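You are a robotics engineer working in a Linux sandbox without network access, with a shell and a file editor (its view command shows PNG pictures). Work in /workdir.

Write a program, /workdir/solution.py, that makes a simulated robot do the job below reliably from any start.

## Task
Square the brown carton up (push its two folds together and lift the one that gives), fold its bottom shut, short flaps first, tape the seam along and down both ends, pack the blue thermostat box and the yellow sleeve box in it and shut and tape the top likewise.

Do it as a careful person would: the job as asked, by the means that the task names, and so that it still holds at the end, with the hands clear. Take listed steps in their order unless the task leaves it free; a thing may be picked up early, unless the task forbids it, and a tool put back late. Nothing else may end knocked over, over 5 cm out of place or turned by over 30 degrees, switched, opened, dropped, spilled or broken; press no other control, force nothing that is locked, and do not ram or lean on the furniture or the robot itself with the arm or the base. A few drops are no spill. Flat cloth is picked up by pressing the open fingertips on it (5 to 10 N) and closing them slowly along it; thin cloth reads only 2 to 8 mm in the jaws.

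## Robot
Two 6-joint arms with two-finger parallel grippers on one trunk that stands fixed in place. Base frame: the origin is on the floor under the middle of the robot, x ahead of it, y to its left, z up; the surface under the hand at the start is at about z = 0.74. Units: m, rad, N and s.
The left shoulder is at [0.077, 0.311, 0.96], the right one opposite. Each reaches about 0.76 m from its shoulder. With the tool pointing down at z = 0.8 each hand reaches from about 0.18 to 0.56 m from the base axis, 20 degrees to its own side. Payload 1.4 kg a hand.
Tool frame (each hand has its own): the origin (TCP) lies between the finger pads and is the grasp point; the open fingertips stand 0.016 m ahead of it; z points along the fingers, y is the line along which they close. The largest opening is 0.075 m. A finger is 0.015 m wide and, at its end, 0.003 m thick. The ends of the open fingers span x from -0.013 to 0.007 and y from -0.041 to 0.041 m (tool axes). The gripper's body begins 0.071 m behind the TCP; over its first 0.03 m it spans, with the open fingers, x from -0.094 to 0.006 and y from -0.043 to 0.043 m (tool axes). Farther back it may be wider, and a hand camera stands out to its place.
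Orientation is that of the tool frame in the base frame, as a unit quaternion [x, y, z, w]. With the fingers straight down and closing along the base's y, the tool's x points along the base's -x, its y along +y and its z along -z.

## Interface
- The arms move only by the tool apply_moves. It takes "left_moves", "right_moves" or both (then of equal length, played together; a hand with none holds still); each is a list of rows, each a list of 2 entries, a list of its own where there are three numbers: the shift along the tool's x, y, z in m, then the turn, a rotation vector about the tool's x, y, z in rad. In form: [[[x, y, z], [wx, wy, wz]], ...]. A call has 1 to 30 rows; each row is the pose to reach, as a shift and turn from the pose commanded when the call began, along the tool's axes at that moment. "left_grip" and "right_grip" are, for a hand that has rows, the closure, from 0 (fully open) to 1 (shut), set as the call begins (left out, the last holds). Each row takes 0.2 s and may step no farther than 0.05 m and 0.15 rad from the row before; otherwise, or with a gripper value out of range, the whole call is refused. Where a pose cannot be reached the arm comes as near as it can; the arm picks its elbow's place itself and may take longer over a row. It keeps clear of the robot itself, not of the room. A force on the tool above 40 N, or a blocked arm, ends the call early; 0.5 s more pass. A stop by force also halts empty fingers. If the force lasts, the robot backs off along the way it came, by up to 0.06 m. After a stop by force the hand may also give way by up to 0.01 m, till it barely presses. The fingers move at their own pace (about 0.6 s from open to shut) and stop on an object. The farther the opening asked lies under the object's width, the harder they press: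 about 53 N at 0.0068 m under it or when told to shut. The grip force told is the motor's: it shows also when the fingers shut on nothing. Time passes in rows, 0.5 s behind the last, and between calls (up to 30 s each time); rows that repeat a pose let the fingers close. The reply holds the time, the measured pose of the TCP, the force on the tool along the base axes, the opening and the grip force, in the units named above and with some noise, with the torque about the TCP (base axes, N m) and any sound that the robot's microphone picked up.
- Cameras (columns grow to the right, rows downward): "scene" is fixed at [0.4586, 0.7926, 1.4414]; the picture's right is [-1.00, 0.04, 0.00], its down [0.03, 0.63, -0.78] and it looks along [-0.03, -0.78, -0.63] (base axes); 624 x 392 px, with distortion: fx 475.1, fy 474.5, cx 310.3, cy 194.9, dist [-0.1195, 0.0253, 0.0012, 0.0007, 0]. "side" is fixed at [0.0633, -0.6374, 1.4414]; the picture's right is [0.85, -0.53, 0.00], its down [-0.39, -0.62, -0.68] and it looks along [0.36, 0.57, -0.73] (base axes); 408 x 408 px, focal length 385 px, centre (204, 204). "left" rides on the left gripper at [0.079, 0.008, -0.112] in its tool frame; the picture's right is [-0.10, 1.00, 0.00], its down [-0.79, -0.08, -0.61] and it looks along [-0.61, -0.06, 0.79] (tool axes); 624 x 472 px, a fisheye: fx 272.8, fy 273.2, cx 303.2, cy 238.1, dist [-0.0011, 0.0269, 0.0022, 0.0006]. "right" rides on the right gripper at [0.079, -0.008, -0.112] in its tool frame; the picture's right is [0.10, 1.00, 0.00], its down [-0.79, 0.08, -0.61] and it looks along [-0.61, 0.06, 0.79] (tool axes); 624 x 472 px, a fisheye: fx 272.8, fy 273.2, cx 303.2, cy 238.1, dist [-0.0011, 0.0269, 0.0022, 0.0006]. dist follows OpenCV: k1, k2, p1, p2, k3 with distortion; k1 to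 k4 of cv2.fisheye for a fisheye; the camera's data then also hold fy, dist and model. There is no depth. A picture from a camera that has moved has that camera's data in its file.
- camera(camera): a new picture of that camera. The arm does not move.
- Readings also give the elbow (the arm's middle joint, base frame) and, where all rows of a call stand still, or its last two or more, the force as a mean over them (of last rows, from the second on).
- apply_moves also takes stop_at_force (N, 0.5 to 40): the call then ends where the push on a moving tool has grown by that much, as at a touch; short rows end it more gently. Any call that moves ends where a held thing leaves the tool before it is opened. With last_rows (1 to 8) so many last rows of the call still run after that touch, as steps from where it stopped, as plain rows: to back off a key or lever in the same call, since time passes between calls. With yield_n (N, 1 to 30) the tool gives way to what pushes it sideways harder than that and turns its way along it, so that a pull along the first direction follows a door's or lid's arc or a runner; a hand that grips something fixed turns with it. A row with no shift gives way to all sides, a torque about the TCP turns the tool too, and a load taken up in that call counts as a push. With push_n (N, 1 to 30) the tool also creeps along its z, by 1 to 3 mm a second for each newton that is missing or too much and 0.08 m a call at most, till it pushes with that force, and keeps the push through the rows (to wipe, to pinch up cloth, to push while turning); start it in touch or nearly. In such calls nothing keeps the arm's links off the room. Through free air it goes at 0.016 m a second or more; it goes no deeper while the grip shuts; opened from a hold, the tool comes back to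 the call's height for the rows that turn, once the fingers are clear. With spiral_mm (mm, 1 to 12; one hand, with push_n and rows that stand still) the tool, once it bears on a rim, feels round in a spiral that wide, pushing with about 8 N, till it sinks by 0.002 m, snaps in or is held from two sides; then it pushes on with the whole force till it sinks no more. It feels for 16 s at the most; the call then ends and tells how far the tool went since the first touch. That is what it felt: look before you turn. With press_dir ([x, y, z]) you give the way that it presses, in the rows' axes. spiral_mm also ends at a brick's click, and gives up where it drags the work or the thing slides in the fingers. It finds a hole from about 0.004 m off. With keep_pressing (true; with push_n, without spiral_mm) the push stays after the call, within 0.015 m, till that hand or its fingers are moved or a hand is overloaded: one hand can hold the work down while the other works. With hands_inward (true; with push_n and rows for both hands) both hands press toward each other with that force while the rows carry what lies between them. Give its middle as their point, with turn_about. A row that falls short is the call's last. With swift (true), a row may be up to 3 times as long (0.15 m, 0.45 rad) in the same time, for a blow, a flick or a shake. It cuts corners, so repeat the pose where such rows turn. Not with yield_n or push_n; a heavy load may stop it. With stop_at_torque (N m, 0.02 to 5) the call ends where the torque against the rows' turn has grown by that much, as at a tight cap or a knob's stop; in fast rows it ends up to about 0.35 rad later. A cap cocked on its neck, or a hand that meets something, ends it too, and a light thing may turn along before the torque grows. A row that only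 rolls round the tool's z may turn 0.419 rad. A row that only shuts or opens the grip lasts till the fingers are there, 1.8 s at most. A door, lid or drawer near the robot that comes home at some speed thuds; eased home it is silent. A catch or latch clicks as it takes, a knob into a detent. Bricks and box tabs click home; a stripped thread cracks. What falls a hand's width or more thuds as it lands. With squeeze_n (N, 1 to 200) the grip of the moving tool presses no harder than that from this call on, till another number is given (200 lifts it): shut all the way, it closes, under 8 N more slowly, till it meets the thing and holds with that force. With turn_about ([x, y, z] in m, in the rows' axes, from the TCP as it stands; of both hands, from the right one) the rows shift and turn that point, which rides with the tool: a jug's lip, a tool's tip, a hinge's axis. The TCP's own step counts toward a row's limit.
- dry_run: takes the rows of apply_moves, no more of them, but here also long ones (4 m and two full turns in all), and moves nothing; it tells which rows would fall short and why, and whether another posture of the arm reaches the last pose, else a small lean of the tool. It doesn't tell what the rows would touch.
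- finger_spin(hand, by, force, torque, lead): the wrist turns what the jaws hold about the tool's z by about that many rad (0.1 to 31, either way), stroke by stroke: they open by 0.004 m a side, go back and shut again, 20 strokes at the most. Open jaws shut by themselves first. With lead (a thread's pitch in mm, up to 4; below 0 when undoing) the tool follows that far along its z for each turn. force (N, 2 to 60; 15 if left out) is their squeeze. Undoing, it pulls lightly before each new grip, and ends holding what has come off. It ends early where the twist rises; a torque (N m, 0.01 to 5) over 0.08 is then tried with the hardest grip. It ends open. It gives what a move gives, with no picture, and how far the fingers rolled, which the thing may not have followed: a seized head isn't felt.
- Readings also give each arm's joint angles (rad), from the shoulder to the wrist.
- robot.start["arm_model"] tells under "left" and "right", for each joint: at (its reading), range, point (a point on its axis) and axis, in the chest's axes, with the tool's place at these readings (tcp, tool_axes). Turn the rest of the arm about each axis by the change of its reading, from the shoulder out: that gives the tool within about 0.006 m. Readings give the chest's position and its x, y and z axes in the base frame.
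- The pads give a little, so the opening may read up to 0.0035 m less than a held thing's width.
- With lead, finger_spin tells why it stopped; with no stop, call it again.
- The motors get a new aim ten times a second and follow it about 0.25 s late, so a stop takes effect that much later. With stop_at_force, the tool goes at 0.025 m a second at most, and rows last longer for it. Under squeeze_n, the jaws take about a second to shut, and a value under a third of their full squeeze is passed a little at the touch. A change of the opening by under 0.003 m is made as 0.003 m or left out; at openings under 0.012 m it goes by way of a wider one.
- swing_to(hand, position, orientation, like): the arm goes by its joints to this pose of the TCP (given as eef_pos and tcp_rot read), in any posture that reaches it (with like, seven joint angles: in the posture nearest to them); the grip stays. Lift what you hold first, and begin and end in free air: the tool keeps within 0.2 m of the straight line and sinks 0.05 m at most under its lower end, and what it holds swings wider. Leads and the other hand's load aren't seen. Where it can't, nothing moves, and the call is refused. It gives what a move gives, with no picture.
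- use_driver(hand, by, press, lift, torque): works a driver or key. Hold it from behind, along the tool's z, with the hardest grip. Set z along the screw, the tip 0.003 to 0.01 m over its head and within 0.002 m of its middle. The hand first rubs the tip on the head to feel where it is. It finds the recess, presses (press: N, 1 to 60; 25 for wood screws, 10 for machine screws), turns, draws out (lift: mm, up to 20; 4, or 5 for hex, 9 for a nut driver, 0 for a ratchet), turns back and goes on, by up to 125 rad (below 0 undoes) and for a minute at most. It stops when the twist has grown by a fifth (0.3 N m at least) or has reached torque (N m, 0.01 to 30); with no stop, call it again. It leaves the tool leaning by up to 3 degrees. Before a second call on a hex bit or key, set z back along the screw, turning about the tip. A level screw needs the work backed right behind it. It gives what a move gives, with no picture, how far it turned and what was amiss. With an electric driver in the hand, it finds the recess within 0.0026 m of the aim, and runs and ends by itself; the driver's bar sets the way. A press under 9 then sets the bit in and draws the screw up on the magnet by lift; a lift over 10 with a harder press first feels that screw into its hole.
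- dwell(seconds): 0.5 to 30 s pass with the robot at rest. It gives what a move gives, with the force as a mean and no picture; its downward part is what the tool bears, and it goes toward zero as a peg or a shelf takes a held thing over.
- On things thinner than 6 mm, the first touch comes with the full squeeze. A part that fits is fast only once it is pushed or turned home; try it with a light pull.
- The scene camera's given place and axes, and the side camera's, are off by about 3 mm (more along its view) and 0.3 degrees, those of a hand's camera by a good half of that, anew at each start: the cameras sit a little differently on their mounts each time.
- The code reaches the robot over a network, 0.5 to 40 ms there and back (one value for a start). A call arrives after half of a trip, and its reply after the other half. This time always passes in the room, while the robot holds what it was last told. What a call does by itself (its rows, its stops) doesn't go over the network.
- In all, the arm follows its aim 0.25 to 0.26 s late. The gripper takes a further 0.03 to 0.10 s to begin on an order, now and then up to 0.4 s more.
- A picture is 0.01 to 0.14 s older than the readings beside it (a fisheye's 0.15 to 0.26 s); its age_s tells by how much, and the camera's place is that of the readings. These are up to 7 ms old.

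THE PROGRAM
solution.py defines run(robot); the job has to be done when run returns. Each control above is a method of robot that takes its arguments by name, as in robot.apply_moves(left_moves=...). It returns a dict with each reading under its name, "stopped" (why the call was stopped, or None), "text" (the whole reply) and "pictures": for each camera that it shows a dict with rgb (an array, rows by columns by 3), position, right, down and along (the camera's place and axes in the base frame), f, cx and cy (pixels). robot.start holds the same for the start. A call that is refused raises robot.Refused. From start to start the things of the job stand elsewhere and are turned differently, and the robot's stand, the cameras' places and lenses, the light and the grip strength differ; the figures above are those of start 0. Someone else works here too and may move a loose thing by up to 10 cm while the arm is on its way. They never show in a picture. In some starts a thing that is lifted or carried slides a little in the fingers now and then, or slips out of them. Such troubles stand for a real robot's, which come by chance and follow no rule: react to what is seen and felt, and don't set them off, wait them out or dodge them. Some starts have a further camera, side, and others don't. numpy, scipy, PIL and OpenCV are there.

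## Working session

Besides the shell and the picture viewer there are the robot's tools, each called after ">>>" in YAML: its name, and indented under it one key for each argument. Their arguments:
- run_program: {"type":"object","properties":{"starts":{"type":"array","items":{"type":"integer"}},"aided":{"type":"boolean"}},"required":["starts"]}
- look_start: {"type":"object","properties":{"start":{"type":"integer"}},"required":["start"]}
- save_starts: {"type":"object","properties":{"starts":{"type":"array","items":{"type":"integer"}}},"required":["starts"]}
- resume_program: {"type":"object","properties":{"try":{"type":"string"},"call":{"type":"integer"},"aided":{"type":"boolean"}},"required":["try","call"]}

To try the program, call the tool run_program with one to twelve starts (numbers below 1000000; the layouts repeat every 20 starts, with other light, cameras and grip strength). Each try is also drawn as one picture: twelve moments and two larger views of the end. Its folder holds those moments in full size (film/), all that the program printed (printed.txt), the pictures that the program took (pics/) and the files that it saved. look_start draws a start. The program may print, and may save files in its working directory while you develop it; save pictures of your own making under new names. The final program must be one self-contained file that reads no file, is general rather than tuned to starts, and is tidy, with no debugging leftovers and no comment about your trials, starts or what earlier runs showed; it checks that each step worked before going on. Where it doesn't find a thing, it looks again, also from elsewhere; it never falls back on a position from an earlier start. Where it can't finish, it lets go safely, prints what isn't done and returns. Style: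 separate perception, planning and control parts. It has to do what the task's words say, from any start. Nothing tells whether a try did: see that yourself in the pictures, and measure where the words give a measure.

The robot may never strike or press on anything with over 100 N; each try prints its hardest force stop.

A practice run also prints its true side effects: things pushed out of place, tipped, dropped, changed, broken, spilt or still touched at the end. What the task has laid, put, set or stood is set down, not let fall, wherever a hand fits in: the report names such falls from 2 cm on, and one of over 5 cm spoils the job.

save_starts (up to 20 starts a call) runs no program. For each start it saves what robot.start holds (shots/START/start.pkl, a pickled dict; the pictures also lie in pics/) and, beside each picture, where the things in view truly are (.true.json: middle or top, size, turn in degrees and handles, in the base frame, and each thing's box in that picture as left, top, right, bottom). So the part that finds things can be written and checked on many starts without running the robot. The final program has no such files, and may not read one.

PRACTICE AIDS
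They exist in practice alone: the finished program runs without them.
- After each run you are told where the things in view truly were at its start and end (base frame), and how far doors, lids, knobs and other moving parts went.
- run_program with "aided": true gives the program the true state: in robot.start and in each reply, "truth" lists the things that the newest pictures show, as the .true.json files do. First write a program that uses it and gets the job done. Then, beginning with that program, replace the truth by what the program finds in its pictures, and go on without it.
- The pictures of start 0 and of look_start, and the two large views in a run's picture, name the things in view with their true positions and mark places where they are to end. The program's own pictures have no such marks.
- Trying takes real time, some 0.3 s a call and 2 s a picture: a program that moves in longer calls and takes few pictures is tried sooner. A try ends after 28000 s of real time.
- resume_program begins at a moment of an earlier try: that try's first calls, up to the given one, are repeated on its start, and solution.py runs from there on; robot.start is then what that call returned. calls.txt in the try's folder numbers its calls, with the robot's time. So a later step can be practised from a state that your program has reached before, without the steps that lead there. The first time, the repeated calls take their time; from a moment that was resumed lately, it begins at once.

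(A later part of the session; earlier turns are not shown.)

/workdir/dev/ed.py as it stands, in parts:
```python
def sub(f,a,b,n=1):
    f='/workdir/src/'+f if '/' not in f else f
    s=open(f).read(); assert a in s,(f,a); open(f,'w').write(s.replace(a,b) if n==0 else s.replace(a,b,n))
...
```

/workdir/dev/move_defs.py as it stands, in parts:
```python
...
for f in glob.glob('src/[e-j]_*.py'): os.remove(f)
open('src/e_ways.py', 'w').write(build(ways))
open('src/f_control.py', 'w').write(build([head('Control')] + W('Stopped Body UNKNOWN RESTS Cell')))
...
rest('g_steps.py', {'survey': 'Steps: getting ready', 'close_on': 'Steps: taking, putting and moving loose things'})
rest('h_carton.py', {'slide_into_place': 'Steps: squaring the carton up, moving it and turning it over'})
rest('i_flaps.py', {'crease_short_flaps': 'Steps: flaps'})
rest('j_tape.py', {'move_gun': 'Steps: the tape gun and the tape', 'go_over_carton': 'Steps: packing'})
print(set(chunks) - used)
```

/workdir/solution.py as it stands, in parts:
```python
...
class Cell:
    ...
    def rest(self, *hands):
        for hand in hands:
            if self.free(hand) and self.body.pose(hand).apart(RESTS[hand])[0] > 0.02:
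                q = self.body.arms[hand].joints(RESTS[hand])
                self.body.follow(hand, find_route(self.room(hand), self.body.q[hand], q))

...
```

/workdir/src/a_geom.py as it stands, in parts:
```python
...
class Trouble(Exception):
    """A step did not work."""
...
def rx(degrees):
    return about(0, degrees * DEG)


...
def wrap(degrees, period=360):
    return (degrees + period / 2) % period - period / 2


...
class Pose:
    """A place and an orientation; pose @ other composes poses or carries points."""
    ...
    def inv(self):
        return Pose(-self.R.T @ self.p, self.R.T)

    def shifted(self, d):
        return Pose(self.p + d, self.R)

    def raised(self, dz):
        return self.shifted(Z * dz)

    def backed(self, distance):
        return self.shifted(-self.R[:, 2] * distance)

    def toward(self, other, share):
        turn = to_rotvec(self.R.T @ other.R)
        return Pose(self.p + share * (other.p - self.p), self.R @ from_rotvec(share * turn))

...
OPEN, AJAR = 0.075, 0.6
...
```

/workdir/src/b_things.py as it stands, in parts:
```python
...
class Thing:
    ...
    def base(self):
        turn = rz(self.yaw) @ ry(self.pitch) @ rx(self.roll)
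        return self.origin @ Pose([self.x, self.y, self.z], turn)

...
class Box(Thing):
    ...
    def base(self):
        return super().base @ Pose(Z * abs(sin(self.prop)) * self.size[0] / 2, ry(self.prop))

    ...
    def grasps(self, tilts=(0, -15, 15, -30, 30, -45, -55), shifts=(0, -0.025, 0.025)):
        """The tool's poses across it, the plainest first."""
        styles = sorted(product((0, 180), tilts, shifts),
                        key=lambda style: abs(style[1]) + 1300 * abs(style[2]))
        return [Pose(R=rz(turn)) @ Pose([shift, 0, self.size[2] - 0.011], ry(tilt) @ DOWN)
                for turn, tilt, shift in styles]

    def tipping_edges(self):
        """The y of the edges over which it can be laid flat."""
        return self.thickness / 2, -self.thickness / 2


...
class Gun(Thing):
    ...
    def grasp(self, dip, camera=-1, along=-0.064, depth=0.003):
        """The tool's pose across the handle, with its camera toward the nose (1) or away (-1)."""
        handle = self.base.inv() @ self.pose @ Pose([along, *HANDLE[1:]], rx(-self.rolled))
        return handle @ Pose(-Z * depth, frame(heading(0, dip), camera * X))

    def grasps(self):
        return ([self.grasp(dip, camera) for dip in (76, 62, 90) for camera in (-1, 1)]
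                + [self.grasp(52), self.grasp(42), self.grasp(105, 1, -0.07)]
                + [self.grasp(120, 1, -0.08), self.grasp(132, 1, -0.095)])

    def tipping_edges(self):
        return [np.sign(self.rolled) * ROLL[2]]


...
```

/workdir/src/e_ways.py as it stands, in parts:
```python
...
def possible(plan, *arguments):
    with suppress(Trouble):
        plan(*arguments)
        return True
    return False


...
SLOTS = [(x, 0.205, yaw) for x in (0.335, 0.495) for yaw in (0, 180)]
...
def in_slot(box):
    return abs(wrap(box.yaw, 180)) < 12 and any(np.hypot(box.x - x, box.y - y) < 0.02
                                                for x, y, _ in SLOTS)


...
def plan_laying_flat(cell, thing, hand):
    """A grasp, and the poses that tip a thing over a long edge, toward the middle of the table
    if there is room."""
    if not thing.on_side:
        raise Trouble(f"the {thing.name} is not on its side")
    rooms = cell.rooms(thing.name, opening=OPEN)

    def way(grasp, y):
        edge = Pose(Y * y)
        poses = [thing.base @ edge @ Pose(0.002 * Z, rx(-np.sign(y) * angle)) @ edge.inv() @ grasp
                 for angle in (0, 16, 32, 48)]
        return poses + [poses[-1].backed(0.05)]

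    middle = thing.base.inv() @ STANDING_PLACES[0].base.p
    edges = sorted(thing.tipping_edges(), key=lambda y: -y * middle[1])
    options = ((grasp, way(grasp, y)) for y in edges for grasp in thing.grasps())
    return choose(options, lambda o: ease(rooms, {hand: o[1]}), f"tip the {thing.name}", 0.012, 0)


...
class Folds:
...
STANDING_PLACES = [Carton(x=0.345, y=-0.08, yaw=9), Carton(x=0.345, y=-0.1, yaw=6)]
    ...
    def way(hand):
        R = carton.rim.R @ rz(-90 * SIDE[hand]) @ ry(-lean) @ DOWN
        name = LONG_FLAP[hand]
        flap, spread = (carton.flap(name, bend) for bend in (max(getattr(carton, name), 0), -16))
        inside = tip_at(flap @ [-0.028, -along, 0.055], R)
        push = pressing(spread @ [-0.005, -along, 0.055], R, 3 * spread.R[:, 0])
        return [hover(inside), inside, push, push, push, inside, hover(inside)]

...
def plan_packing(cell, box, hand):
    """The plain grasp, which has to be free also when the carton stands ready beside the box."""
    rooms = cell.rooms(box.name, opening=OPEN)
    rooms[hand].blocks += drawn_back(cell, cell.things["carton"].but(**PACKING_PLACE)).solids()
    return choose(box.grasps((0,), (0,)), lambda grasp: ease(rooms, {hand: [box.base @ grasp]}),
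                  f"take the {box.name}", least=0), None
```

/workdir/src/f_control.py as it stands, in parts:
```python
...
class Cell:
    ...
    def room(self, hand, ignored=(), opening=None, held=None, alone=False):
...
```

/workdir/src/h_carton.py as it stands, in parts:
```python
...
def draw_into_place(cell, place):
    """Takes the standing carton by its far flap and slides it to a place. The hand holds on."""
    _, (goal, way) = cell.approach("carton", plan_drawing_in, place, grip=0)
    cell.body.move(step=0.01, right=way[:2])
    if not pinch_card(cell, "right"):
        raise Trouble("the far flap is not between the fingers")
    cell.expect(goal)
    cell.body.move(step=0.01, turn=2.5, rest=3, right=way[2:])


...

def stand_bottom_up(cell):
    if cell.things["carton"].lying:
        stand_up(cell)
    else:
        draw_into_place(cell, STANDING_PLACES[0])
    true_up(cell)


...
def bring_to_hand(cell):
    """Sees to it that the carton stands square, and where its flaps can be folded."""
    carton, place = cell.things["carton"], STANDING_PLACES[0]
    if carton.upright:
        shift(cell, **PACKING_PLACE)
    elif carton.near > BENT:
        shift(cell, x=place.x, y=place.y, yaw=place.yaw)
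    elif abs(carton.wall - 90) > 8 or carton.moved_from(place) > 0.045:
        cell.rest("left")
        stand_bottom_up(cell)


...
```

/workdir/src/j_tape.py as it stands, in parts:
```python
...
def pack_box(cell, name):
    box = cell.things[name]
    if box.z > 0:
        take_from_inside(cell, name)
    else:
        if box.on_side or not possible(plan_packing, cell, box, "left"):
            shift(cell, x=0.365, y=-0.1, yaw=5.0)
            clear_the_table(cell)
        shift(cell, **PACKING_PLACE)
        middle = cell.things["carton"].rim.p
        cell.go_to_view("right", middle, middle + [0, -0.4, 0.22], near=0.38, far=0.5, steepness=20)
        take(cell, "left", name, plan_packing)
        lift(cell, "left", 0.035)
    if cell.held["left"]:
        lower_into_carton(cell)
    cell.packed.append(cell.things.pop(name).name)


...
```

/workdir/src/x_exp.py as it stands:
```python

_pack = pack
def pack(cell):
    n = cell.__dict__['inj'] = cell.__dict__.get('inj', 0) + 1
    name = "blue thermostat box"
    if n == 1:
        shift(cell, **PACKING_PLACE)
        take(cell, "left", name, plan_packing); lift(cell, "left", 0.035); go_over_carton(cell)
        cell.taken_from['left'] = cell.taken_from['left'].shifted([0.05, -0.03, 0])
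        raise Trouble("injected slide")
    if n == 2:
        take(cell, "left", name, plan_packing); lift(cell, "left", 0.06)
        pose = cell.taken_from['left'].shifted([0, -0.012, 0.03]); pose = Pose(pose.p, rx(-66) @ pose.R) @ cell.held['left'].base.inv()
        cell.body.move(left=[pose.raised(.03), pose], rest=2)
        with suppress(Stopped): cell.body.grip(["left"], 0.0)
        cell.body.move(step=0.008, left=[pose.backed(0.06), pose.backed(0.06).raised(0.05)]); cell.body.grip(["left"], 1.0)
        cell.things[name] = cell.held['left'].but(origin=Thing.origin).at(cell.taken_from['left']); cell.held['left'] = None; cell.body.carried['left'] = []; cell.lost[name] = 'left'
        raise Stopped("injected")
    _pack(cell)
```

>>> resume_program:
  try: "118_start4025"
  call: 272
  aided: true

```text
start 4025: the program ran to its end; ended at 913 s after 213 calls; force stops 0; side effects: pk thermostats on the floor; pk thermostats was dropped, not set down; blue thermostat box was let fall 71 cm into its place; picture: runs/124_start4025/film.png
truly, at the start (base frame, m): brown carton middle [0.305, -0.254, 0.742], turned -86.0 degrees; blue thermostat box middle [0.45, -0.064, 0.76], turned 109.0 degrees; brown carton inside top [0.261, -0.257, 0.818], turned -86.0 degrees; yellow sleeve box middle [0.444, 0.124, 0.76], turned 3.0 degrees; brown carton left wall middle [0.303, -0.224, 0.748], turned to 2.0 degrees (shut 90.0, open 0.0); brown carton back wall middle [0.316, -0.403, 0.751], turned to 178.0 degrees (shut 90.0, open 0.0); brown carton front top flap middle [0.394, -0.247, 0.742], turned to 0.0 degrees (shut 90.0, open 0.0); brown carton left top flap middle [0.388, -0.217, 0.748], turned to 0.0 degrees (shut 90.0, open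 0.0); brown carton back top flap middle [0.405, -0.397, 0.751], turned to 0.0 degrees (shut 90.0, open 0.0); brown carton left bottom flap middle [0.218, -0.23, 0.748], turned to 0.0 degrees (shut 90.0, open 0.0); brown carton front bottom flap middle [0.217, -0.26, 0.742], turned to 0.0 degrees (shut 90.0, open 0.0); brown carton back bottom flap middle [0.228, -0.41, 0.751], turned to 0.0 degrees (shut 90.0, open 0.0); leaflet middle [0.653, -0.277, 0.873], turned -96.0 degrees; red tape gun middle [0.374, -0.629, 0.769], turned 21.0 degrees
truly, at the end (base frame, m): brown carton middle [0.445, -0.094, 0.792], turned -86.0 degrees; blue thermostat box middle [0.357, 0.334, 0.027], turned -177.0 degrees; brown carton inside top [0.368, -0.1, 0.748], turned -86.0 degrees; yellow sleeve box middle [0.5, 0.203, 0.76], turned 0.0 degrees; red tape gun middle [0.373, -0.63, 0.769], turned 20.0 degrees; brown carton right top flap middle [0.376, -0.206, 0.877], turned to 1.2 degrees (shut 90.0, open 0.0); brown carton right wall middle [0.376, -0.207, 0.792], turned to 89.6 degrees (shut 90.0, open 0.0); brown carton back top flap middle [0.292, -0.106, 0.881], turned to 1.3 degrees (shut 90.0, open 0.0); brown carton right bottom flap middle [0.373, -0.169, 0.745], turned to 89.7 degrees (shut 90.0, open 0.0); brown carton back wall middle [0.292, -0.106, 0.792], turned to 90.4 degrees (shut 90.0, open 0.0); brown carton front top flap middle [0.445, -0.094, 0.881], turned to -0.5 degrees (shut 90.0, open 0.0)
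truly, parts that move: brown carton left wall turns from 90 (shut) to 0 (open) degrees: 2 at the start, 2 to 89.6 on the way, 89.6 at the end; brown carton back wall turns from 90 (shut) to 0 (open) degrees: 178 at the start, 90.4 to 178 on the way, 90.4 at the end; brown carton front top flap turns from 90 (shut) to 0 (open) degrees: 0 at the start, -0.5 to 0 on the way, -0.5 at the end; brown carton left top flap turns from 90 (shut) to 0 (open) degrees: 0 at the start, 0 to 0.2 on the way, 0.2 at the end; brown carton back top flap turns from 90 (shut) to 0 (open) degrees: 0 at the start, 0 to 1.3 on the way, 1.3 at the end; brown carton left bottom flap turns from 90 (shut) to 0 (open) degrees: 0 at the start, 0 to 89.7 on the way, 89.7 at the end; brown carton front bottom flap turns from 90 (shut) to 0 (open) degrees: 0 at the start, 0 to 90 on the way, 90 at the end; brown carton back bottom flap turns from 90 (shut) to 0 (open) degrees: 0 at the start, 0 to 90 on the way, 90 at the end
failed in pack Trouble('the blue thermostat box is not to be seen')
```

```bash
cd /workdir && grep -E '!!|fit.* (blue|yell)|TEXT|choose (put|tip)' runs/124_start4025/log.txt | sed -E 's/ (sc|le|ri|si)[0-9]+\/[0-9]+//g' | cut -c1-150 | head -30
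```

```text
# [276] fit1 blue t q=1.00 x=0.332 y=0.204 yaw=-1 sd2.5 err [-3.  2.  0.] yaw -0.8 tilt 0
!! retry injected slide
choose put the blue thermostat box down  0.022
# [287] fit3 blue t q=1.00 x=-0.001 y=-0.000 z=0.039 yaw=180 pitch=0 sd1.2 err [-2.  2. -6.] yaw -0.3 tilt 1
# [293] fit4 blue t q=1.00 x=0.335 y=0.206 yaw=-0 sd2.6 err [-4.  2.  0.] yaw -0.4 tilt 0
# [296] fit5 blue t q=1.00 x=0.335 y=0.205 yaw=-1 sd2.6 err [-4.  1.  0.] yaw -0.6 tilt 0
!! retry injected
# [314] fit7 blue t q=1.00 x=0.337 y=0.229 yaw=-1 sd2.7 err [-3.  2. -7.] yaw -0.2 tilt 90
choose tip the blue thermostat box  0.031
choose tip the blue thermostat box  0.031
# [329] fit10 blue t q=0.87 x=0.336 y=0.230 yaw=-1 sd2.7 err [-4.  3. -7.] yaw -0.4 tilt 90
choose tip the blue thermostat box  0.031
   TEXT ['heard: thud']
# [336] fit11 blue t q=0.00 x=0.339 y=0.239 yaw=-1 sd20.0 err [-18. -95. 733.] yaw -4.1 tilt 90
# [340] fit12 blue t q=0.00 x=0.339 y=0.239 yaw=-1 sd20.0 err [-18. -95. 733.] yaw -4.1 tilt 90
# [346] fit13 blue t q=0.04 x=0.173 y=0.385 yaw=-57 prop=19 sd8.5 err [-180.   45.  754.] yaw -59.6 tilt 90
# [353] fit14 blue t q=0.03 x=0.175 y=0.256 yaw=75 prop=19 sd8.1 err [-180.  -72.  754.] yaw 72.0 tilt 90
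!! retry the blue thermostat box is not to be seen
choose tip the blue thermostat box  0.031
choose tip the blue thermostat box  0.031
# [360] fit15 blue t q=0.22 x=0.228 y=0.279 yaw=3 prop=-19 sd5.2 err [-136.  -56.  754.] yaw 0.4 tilt 90
# [364] fit16 blue t q=0.00 x=0.339 y=0.239 yaw=-1 sd20.0 err [-18. -95. 733.] yaw -4.1 tilt 90
# [370] fit17 blue t q=0.06 x=0.175 y=0.377 yaw=-55 prop=19 sd6.9 err [-178.   38.  754.] yaw -57.6 tilt 90
# [377] fit18 blue t q=0.03 x=0.160 y=0.276 yaw=60 sd7.9 err [-197.  -58.  733.] yaw 56.8 tilt 90
!! retry the blue thermostat box is not to be seen
choose tip the blue thermostat box  0.031
choose tip the blue thermostat box  0.031
# [384] fit19 blue t q=0.22 x=0.211 y=0.291 yaw=-8 prop=19 sd5.9 err [-140.  -43.  754.] yaw -10.5 tilt 90
# [388] fit20 blue t q=0.00 x=0.339 y=0.239 yaw=-1 sd20.0 err [-18. -95. 733.] yaw -4.1 tilt 90
# [394] fit21 blue t q=0.04 x=0.177 y=0.379 yaw=-58 prop=19 sd7.7 err [-177.   40.  754.] yaw -60.9 tilt 90
```

```bash
cd /workdir && sed -n '/\[329\]/,/\[336\]/p' runs/124_start4025/log.txt | cut -c1-140; cat dev/sheet | head -30; dev/sheet runs/124_start4025 328 336
```

```text
# [329] fit10 blue t q=0.87 sc0/1 le54/61 x=0.336 y=0.230 yaw=-1 sd2.7 err [-4.  3. -7.] yaw -0.4 tilt 90
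choose tip the blue thermostat box  0.031
 [330] t=580 l [0.338 0.229 0.784] e[ 1. -1.  2.] 0.8d F[-1.  0.  1.] w0.075
 [331] t=584 l [0.338 0.23  0.783] e[ 1. -1.  0.] 0.3d F[ 0. -1. -1.] w0.039
 [332] t=588 l [0.339 0.271 0.784] e[ 3.  5. -6.] 2.8d F[-0.  0. -3.] w0.039
 [333] t=589 l [0.338 0.269 0.786] e[ 2.  3. -4.] 1.7d F[ 2.  2. -2.] w0.075
 [334] t=592 l [0.34  0.305 0.849] e[ 2. -1. -1.] 0.5d F[ 0. -0. -3.] w0.075
   TEXT ['heard: thud']
# [336] fit11 blue t q=0.00 sc0/5 le0/61 x=0.339 y=0.239 yaw=-1 sd20.0 err [-18. -95. 733.] yaw -4.1 tilt 90
#!/usr/bin/env python3
# sheet RUNDIR A B [cams] -> v/a.png : all pictures numbered A..B
import sys, glob, os, cv2, numpy as np
d, a, b = sys.argv[1], int(sys.argv[2]), int(sys.argv[3]); cams = sys.argv[4].split(',') if len(sys.argv) > 4 else None
P = sorted((int(os.path.basename(f).split('_')[0]), os.path.basename(f).split('_')[1][:-4], f) for f in glob.glob(d + '/pics/*.png'))
P = [p for p in P if a <= p[0] <= b and (not cams or p[1] in cams)]
n = 6 if len(P) > 12 else 4; w = 1560 // n; h = int(w * .72)
ims = []
for k, c, f in P:
    im = cv2.resize(cv2.imread(f), (w, h), interpolation=cv2.INTER_AREA); cv2.putText(im, f'{k} {c}', (3, 16), 0, .55, (0, 0, 255), 2); ims.append(im)
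while len(ims) % n: ims.append(ims[0] * 0)
cv2.imwrite('/workdir/v/a.png', np.vstack([np.hstack(ims[i:i + n]) for i in range(0, len(ims), n)])); print(len(P))
4
```

View /workdir/v/a.png

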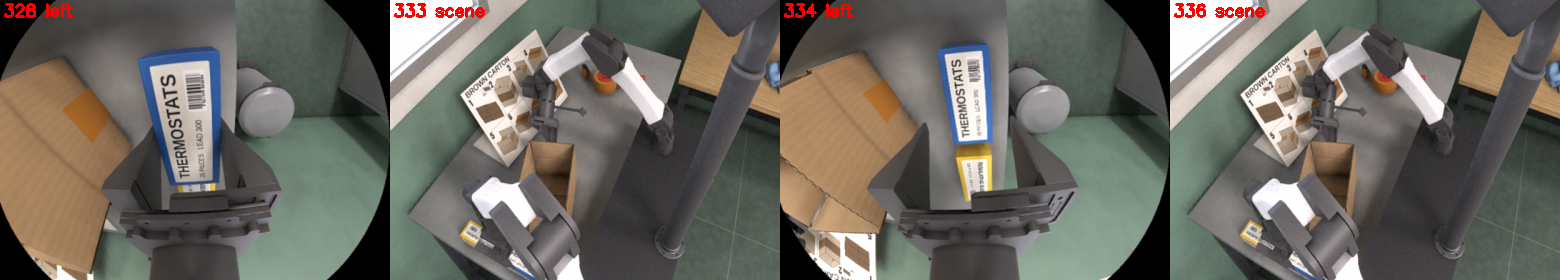

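```bash
cd /workdir && python3 - <<'E'
exec(open('dev/ed.py').read())
sub('e_ways.py','''    """A grasp, and the poses that tip a thing over a long edge, toward the middle of the table
    if there is room."""''','''    """A grasp, and the poses that tip a thing over a long edge. That edge is drawn back meanwhile,
    so that the thing ends in its old place, or else farther from the table's side."""''')
sub('e_ways.py','''    def way(grasp, y):
        edge = Pose(Y * y)
        poses = [thing.base @ edge @ Pose(0.002 * Z, rx(-np.sign(y) * angle)) @ edge.inv() @ grasp
                 for angle in (0, 16, 32, 48)]
        return poses + [poses[-1].backed(0.05)]

    middle = thing.base.inv() @ STANDING_PLACES[0].base.p
    edges = sorted(thing.tipping_edges(), key=lambda y: -y * middle[1])
    options = ((grasp, way(grasp, y)) for y in edges for grasp in thing.grasps())
''','''    def way(grasp, y):
        edge, side = thing.base.raised(0.004) @ Pose(Y * y), np.sign(y)
        tipped = (edge @ Pose(-0.047 * side * Y, rx(-48 * side))).shifted(inward)
        poses = [edge.toward(tipped, share) @ grasp.shifted(-Y * y) for share in (0, 0.3, 0.7, 1)]
        return poses + [poses[-1].backed(0.05)]

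    options = ((grasp, way(grasp, y)) for grasp in thing.grasps() for y in thing.tipping_edges())
''')
sub('e_ways.py','''is not on its side")
    rooms = cell.rooms(thing.name, opening=OPEN)
''','''is not on its side")
    rooms, inward = cell.rooms(thing.name, opening=OPEN), Y * min(0.185 - thing.y, 0)
''')
E
grep -n "def shifted" -A3 src/a_geom.py; dev/build.sh 12 11 118_start4025
```

```text
108:    def shifted(self, d):
109-        return Pose(self.p + d, self.R)
110-
111-    def raised(self, dz):118_start4025 == step 11 pack at call 272 t=485 real=566
```

>>> resume_program:
  try: "118_start4025"
  call: 272
  aided: true

```text
start 4025: the program ran to its end; ended at 681 s after 121 calls; force stops 0; side effects: none; picture: runs/125_start4025/film.png
truly, at the start (base frame, m): brown carton middle [0.305, -0.254, 0.742], turned -86.0 degrees; blue thermostat box middle [0.45, -0.064, 0.76], turned 109.0 degrees; brown carton inside top [0.261, -0.257, 0.818], turned -86.0 degrees; yellow sleeve box middle [0.444, 0.124, 0.76], turned 3.0 degrees; brown carton left wall middle [0.303, -0.224, 0.748], turned to 2.0 degrees (shut 90.0, open 0.0); brown carton back wall middle [0.316, -0.403, 0.751], turned to 178.0 degrees (shut 90.0, open 0.0); brown carton front top flap middle [0.394, -0.247, 0.742], turned to 0.0 degrees (shut 90.0, open 0.0); brown carton left top flap middle [0.388, -0.217, 0.748], turned to 0.0 degrees (shut 90.0, open 0.0); brown carton back top flap middle [0.405, -0.397, 0.751], turned to 0.0 degrees (shut 90.0, open 0.0); brown carton left bottom flap middle [0.218, -0.23, 0.748], turned to 0.0 degrees (shut 90.0, open 0.0); brown carton front bottom flap middle [0.217, -0.26, 0.742], turned to 0.0 degrees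 (shut 90.0, open 0.0); brown carton back bottom flap middle [0.228, -0.41, 0.751], turned to 0.0 degrees (shut 90.0, open 0.0); leaflet middle [0.653, -0.277, 0.873], turned -96.0 degrees; red tape gun middle [0.374, -0.629, 0.769], turned 21.0 degrees
truly, at the end (base frame, m): brown carton middle [0.442, 0.02, 0.792], turned -70.0 degrees; blue thermostat box middle [0.375, -0.009, 0.774], turned 109.0 degrees; yellow sleeve box middle [0.372, -0.01, 0.821], turned -70.0 degrees; brown carton back top flap middle [0.299, -0.032, 0.881], turned to 1.3 degrees (shut 90.0, open 0.0); brown carton front top flap middle [0.442, 0.02, 0.881], turned to 0.9 degrees (shut 90.0, open 0.0); brown carton right top flap middle [0.406, -0.106, 0.877], turned to 0.9 degrees (shut 90.0, open 0.0); brown carton left top flap middle [0.333, 0.095, 0.877], turned to -1.4 degrees (shut 90.0, open 0.0); brown carton back wall middle [0.298, -0.033, 0.792], turned to 90.4 degrees (shut 90.0, open 0.0); brown carton right wall middle [0.406, -0.107, 0.792], turned to 89.6 degrees (shut 90.0, open 0.0); brown carton left wall middle [0.334, 0.094, 0.792], turned to 89.6 degrees (shut 90.0, open 0.0); brown carton back bottom flap middle [0.334, -0.02, 0.742], turned to 90.0 degrees (shut 90.0, open 0.0); brown carton front bottom flap middle [0.406, 0.008, 0.742], turned to 90.0 degrees (shut 90.0, open 0.0); brown carton right bottom flap middle [0.393, -0.071, 0.745], turned to 89.7 degrees (shut 90.0, open 0.0); brown carton left bottom flap middle [0.347, 0.059, 0.745], turned to 89.7 degrees (shut 90.0, open 0.0); leaflet middle [0.653, -0.277, 0.873], turned -96.0 degrees; red tape gun middle [0.373, -0.63, 0.769], turned 20.0 degrees
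truly, parts that move: brown carton left wall turns from 90 (shut) to 0 (open) degrees: 2 at the start, 2 to 89.6 on the way, 89.6 at the end; brown carton back wall turns from 90 (shut) to 0 (open) degrees: 178 at the start, 90.4 to 178 on the way, 90.4 at the end; brown carton front top flap turns from 90 (shut) to 0 (open) degrees: 0 at the start, -0.5 to 0.9 on the way, 0.9 at the end; brown carton left top flap turns from 90 (shut) to 0 (open) degrees: 0 at the start, -2.7 to 0.3 on the way, -1.4 at the end; brown carton back top flap turns from 90 (shut) to 0 (open) degrees: 0 at the start, 0 to 1.3 on the way, 1.3 at the end; brown carton left bottom flap turns from 90 (shut) to 0 (open) degrees: 0 at the start, 0 to 89.7 on the way, 89.7 at the end; brown carton front bottom flap turns from 90 (shut) to 0 (open) degrees: 0 at the start, 0 to 90 on the way, 90 at the end; brown carton back bottom flap turns from 90 (shut) to 0 (open) degrees: 0 at the start, 0 to 90 on the way, 90 at the end
```

```bash
cd /workdir && grep -E '!!|fit.* (blue|yell)|TEXT|choose (put|tip)' runs/125_start4025/log.txt | sed -E 's/ (sc|le|ri|si)[0-9]+\/[0-9]+//g' | cut -c1-150 | sed -n 7,30p
```

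```text
!! retry injected
# [314] fit7 blue t q=1.00 x=0.335 y=0.224 yaw=1 sd2.8 err [-3.  4. -7.] yaw 0.2 tilt 90
   TEXT ['right hand out of reach, approached as far as the arm can: row 12 (row 12: the arm would meet the other arm; short by 0.007 m and 0.017 rad)
# [346] fit13 blue t q=0.89 x=0.335 y=0.223 yaw=1 sd2.7 err [-3.  3. -7.] yaw -0.2 tilt 90
# [354] fit15 blue t q=1.00 x=-0.000 y=-0.000 z=0.048 yaw=180 pitch=-1 sd1.2 err [  1.  -1. -10.] yaw -0.0 tilt 87
# [360] fit16 blue t q=0.97 x=0.390 y=-0.076 yaw=106 sd3.8 err [-2.  4. -7.] yaw 0.1 tilt 90
# [376] fit19 yellow q=0.83 x=0.495 y=0.204 yaw=-1 sd2.6 err [-5.  1.  0.] yaw -0.6 tilt 0
# [384] fit21 yellow q=1.00 x=-0.001 y=-0.000 z=0.039 yaw=180 pitch=-2 sd1.2 err [ 1.  2. -5.] yaw 0.6 tilt 13
# [390] fit22 yellow q=0.50 x=0.368 y=-0.011 yaw=110 sd3.0 err [ -4.  -1. -14.] yaw -0.4 tilt 0
```

```bash
cd /workdir && python3 - <<'E'
exec(open('dev/ed.py').read())
sub('e_ways.py','''    return abs(wrap(box.yaw, 180)) < 12 and any(np.hypot(box.x - x, box.y - y) < 0.02
                                                for x, y, _ in SLOTS)
''','''    return (not box.on_side and abs(wrap(box.yaw, 180)) < 12
            and any(np.hypot(box.x - x, box.y - y) < 0.02 for x, y, _ in SLOTS))
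''')
sub('e_ways.py','''beside the box."""
    rooms = cell.rooms(box.name, opening=OPEN)
''','''beside the box."""
    if box.on_side:
        raise Trouble(f"the {box.name} is on its side")
    rooms = cell.rooms(box.name, opening=OPEN)
''')
sub('j_tape.py','if box.on_side or not possible(plan_packing','if not possible(plan_packing')
E
sed -n '/\[314\]/,/\[362\]/p' runs/125_start4025/log.txt | sed -E 's/ (sc|le|ri|si)[0-9]+\/[0-9]+//g' | grep -E 'fit|choose|TEXT|!!' | cut -c1-130;  dev/build.sh 12 11 118_start4025
```

```text
# [314] fit7 blue t q=1.00 x=0.335 y=0.224 yaw=1 sd2.8 err [-3.  4. -7.] yaw 0.2 tilt 90
choose take the carton between them  -0.005
choose take the carton between them  0.071
choose take the carton between them  -0.005
choose take the carton between them  0.071
# [319] fit8 carton q=0.85 x=0.359 y=-0.009 yaw=20 near=2 left=4 far=-1 right=1 sd1.8  f[-1 -1  0] n[-1 -1  0] l[-1 -1  0] r[-1 -1
choose take the carton between them  -0.005
choose take the carton between them  0.071
# [326] fit9 carton q=0.86 x=0.367 y=-0.100 yaw=5 near=3 left=4 far=-2 right=1 sd1.8  f[-1 -1  0] n[-1 -1  0] l[-1 -1  0] r[-1 -1 
choose take the far flap  0.017
# [329] fit10 carton q=0.89 x=0.362 y=-0.096 yaw=5 near=1 left=2 far=-4 right=1 sd7.0  f[-5  3  0] n[-5  4  0] l[-6  3  0] r[-5  4
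# [333] fit11 carton q=0.97 x=0.364 y=-0.101 yaw=4 near=3 left=0 far=-1 right=3 sd2.6  f[-3 -2  0] n[-3 -1  0] l[-3 -2  0] r[-4 -2
choose take the far flap  0.023
   TEXT ['right hand out of reach, approached as far as the arm can: row 12 (row 12: the arm would meet the other arm; short by 0.
# [342] fit12 carton q=0.88 x=0.380 y=-0.062 yaw=18 near=2 left=0 far=-1 right=4 sd1.9  f[-2 -3  0] n[-3 -2  0] l[-2 -3  0] r[-3 -
choose take the blue thermostat box  0.035
# [346] fit13 blue t q=0.89 x=0.335 y=0.223 yaw=1 sd2.7 err [-3.  3. -7.] yaw -0.2 tilt 90
choose take the blue thermostat box  0.034
# [353] fit14 carton q=0.87 x=0.387 y=-0.078 yaw=17 near=2 left=0 far=2 right=4 sd2.1  f[-1  0  0] n[-1  1  0] l[-1  1  0] r[-2  0
# [354] fit15 blue t q=1.00 x=-0.000 y=-0.000 z=0.048 yaw=180 pitch=-1 sd1.2 err [  1.  -1. -10.] yaw -0.0 tilt 87
# [360] fit16 blue t q=0.97 x=0.390 y=-0.076 yaw=106 sd3.8 err [-2.  4. -7.] yaw 0.1 tilt 90
choose take the yellow sleeve box  0.043
choose take the carton between them  0.019
choose take the carton between them  0.051
choose take the carton between them  0.019
choose take the carton between them  0.051118_start4025 == step 11 pack at call 272 t=485 real=566
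```

>>> resume_program:
  try: "118_start4025"
  call: 272
  aided: true

```text
start 4025: the program ran to its end; ended at 696 s after 130 calls; force stops 0; side effects: none; picture: runs/126_start4025/film.png
truly, at the start (base frame, m): brown carton middle [0.305, -0.254, 0.742], turned -86.0 degrees; blue thermostat box middle [0.45, -0.064, 0.76], turned 109.0 degrees; brown carton inside top [0.261, -0.257, 0.818], turned -86.0 degrees; yellow sleeve box middle [0.444, 0.124, 0.76], turned 3.0 degrees; brown carton left wall middle [0.303, -0.224, 0.748], turned to 2.0 degrees (shut 90.0, open 0.0); brown carton back wall middle [0.316, -0.403, 0.751], turned to 178.0 degrees (shut 90.0, open 0.0); brown carton front top flap middle [0.394, -0.247, 0.742], turned to 0.0 degrees (shut 90.0, open 0.0); brown carton left top flap middle [0.388, -0.217, 0.748], turned to 0.0 degrees (shut 90.0, open 0.0); brown carton back top flap middle [0.405, -0.397, 0.751], turned to 0.0 degrees (shut 90.0, open 0.0); brown carton left bottom flap middle [0.218, -0.23, 0.748], turned to 0.0 degrees (shut 90.0, open 0.0); brown carton front bottom flap middle [0.217, -0.26, 0.742], turned to 0.0 degrees (shut 90.0, open 0.0); brown carton back bottom flap middle [0.228, -0.41, 0.751], turned to 0.0 degrees (shut 90.0, open 0.0); leaflet middle [0.653, -0.277, 0.873], turned -96.0 degrees; red tape gun middle [0.374, -0.629, 0.769], turned 21.0 degrees
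truly, at the end (base frame, m): brown carton middle [0.441, 0.021, 0.792], turned -70.0 degrees; blue thermostat box middle [0.371, -0.011, 0.767], turned 110.0 degrees; yellow sleeve box middle [0.37, -0.011, 0.807], turned -70.0 degrees; brown carton back top flap middle [0.297, -0.032, 0.881], turned to 1.3 degrees (shut 90.0, open 0.0); brown carton front top flap middle [0.441, 0.021, 0.881], turned to -0.5 degrees (shut 90.0, open 0.0); brown carton right top flap middle [0.405, -0.106, 0.877], turned to 1.2 degrees (shut 90.0, open 0.0); brown carton left top flap middle [0.332, 0.094, 0.877], turned to 0.2 degrees (shut 90.0, open 0.0); brown carton back wall middle [0.297, -0.033, 0.792], turned to 90.4 degrees (shut 90.0, open 0.0); brown carton right wall middle [0.405, -0.106, 0.792], turned to 89.6 degrees (shut 90.0, open 0.0); brown carton left wall middle [0.332, 0.094, 0.792], turned to 89.6 degrees (shut 90.0, open 0.0); brown carton back bottom flap middle [0.332, -0.02, 0.742], turned to 90.0 degrees (shut 90.0, open 0.0); brown carton front bottom flap middle [0.405, 0.008, 0.742], turned to 90.0 degrees (shut 90.0, open 0.0); brown carton right bottom flap middle [0.392, -0.071, 0.745], turned to 89.7 degrees (shut 90.0, open 0.0); brown carton left bottom flap middle [0.345, 0.059, 0.745], turned to 89.7 degrees (shut 90.0, open 0.0); leaflet middle [0.653, -0.277, 0.873], turned -96.0 degrees; red tape gun middle [0.373, -0.63, 0.769], turned 20.0 degrees
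truly, parts that move: brown carton left wall turns from 90 (shut) to 0 (open) degrees: 2 at the start, 2 to 89.6 on the way, 89.6 at the end; brown carton back wall turns from 90 (shut) to 0 (open) degrees: 178 at the start, 90.4 to 178 on the way, 90.4 at the end; brown carton front top flap turns from 90 (shut) to 0 (open) degrees: 0 at the start, -0.5 to 0 on the way, -0.5 at the end; brown carton left top flap turns from 90 (shut) to 0 (open) degrees: 0 at the start, 0 to 0.2 on the way, 0.2 at the end; brown carton back top flap turns from 90 (shut) to 0 (open) degrees: 0 at the start, 0 to 1.3 on the way, 1.3 at the end; brown carton left bottom flap turns from 90 (shut) to 0 (open) degrees: 0 at the start, 0 to 89.7 on the way, 89.7 at the end; brown carton front bottom flap turns from 90 (shut) to 0 (open) degrees: 0 at the start, 0 to 90 on the way, 90 at the end; brown carton back bottom flap turns from 90 (shut) to 0 (open) degrees: 0 at the start, 0 to 90 on the way, 90 at the end
```

```bash
cd /workdir && grep -E '!!|fit.* (blue|yell)|TEXT|choose (put|tip)' runs/126_start4025/log.txt | sed -E 's/ (sc|le|ri|si)[0-9]+\/[0-9]+//g' | cut -c1-150 | sed -n 7,30p
```

```text
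!! retry injected
# [314] fit7 blue t q=1.00 x=0.337 y=0.227 yaw=-1 sd2.8 err [-3.  2. -7.] yaw -0.7 tilt 90
choose tip the blue thermostat box  0.029
choose tip the blue thermostat box  0.029
# [329] fit10 blue t q=0.94 x=0.336 y=0.227 yaw=-1 prop=3 sd2.6 err [-3.  2. -3.] yaw -0.5 tilt 90
choose tip the blue thermostat box  0.03
# [336] fit11 blue t q=1.00 x=0.338 y=0.185 yaw=3 sd2.6 err [-2.  4.  0.] yaw -0.5 tilt 180
# [340] fit12 blue t q=1.00 x=0.337 y=0.183 yaw=3 sd2.5 err [-3.  2.  0.] yaw -0.9 tilt 180
# [345] fit13 blue t q=0.74 x=-0.001 y=-0.000 z=0.033 yaw=180 pitch=-2 sd1.2 err [-2.  2. -3.] yaw 0.1 tilt 180
# [351] fit14 blue t q=1.00 x=0.334 y=0.205 yaw=0 sd2.5 
# [367] fit17 blue t q=1.00 x=0.334 y=0.206 yaw=-0 sd2.5 
# [375] fit19 blue t q=1.00 x=-0.001 y=-0.000 z=0.036 yaw=180 pitch=-1 sd1.2 err [ 2.  1. -5.] yaw -0.3 tilt 167
# [381] fit20 blue t q=1.00 x=0.369 y=-0.008 yaw=110 sd3.6 err [-2.  3.  0.] yaw 0.4 tilt 180
# [385] fit21 yellow q=0.83 x=0.495 y=0.204 yaw=-0 sd2.6 err [-5.  1.  0.] yaw -0.3 tilt 0
# [393] fit23 yellow q=1.00 x=-0.001 y=-0.000 z=0.037 yaw=180 pitch=-2 sd1.2 err [ 2.  2. -4.] yaw 0.4 tilt 13
# [399] fit24 yellow q=0.76 x=0.369 y=-0.009 yaw=109 sd3.0 err [-1.  2.  0.] yaw -0.8 tilt 0
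```

```bash
cd /workdir && python3 - <<'E'
exec(open('dev/ed.py').read())
sub('h_carton.py','''        cell.rest("left")
        stand_bottom_up(cell)''','''        stand_bottom_up(cell)''')
sub('h_carton.py','''slides it to a place. The hand holds on."""
''','''slides it to a place. The hand holds on."""
    cell.rest("left")
''')
E
mv src/x_exp.py dev/exp_side.py; dev/final.sh; awk 'length>100' solution.py; python3 -m pyflakes solution.py 2>&1 | head; cp solution.py final_127.py
```

```text
2977 solution.py
python3.13: No module named pyflakes
```

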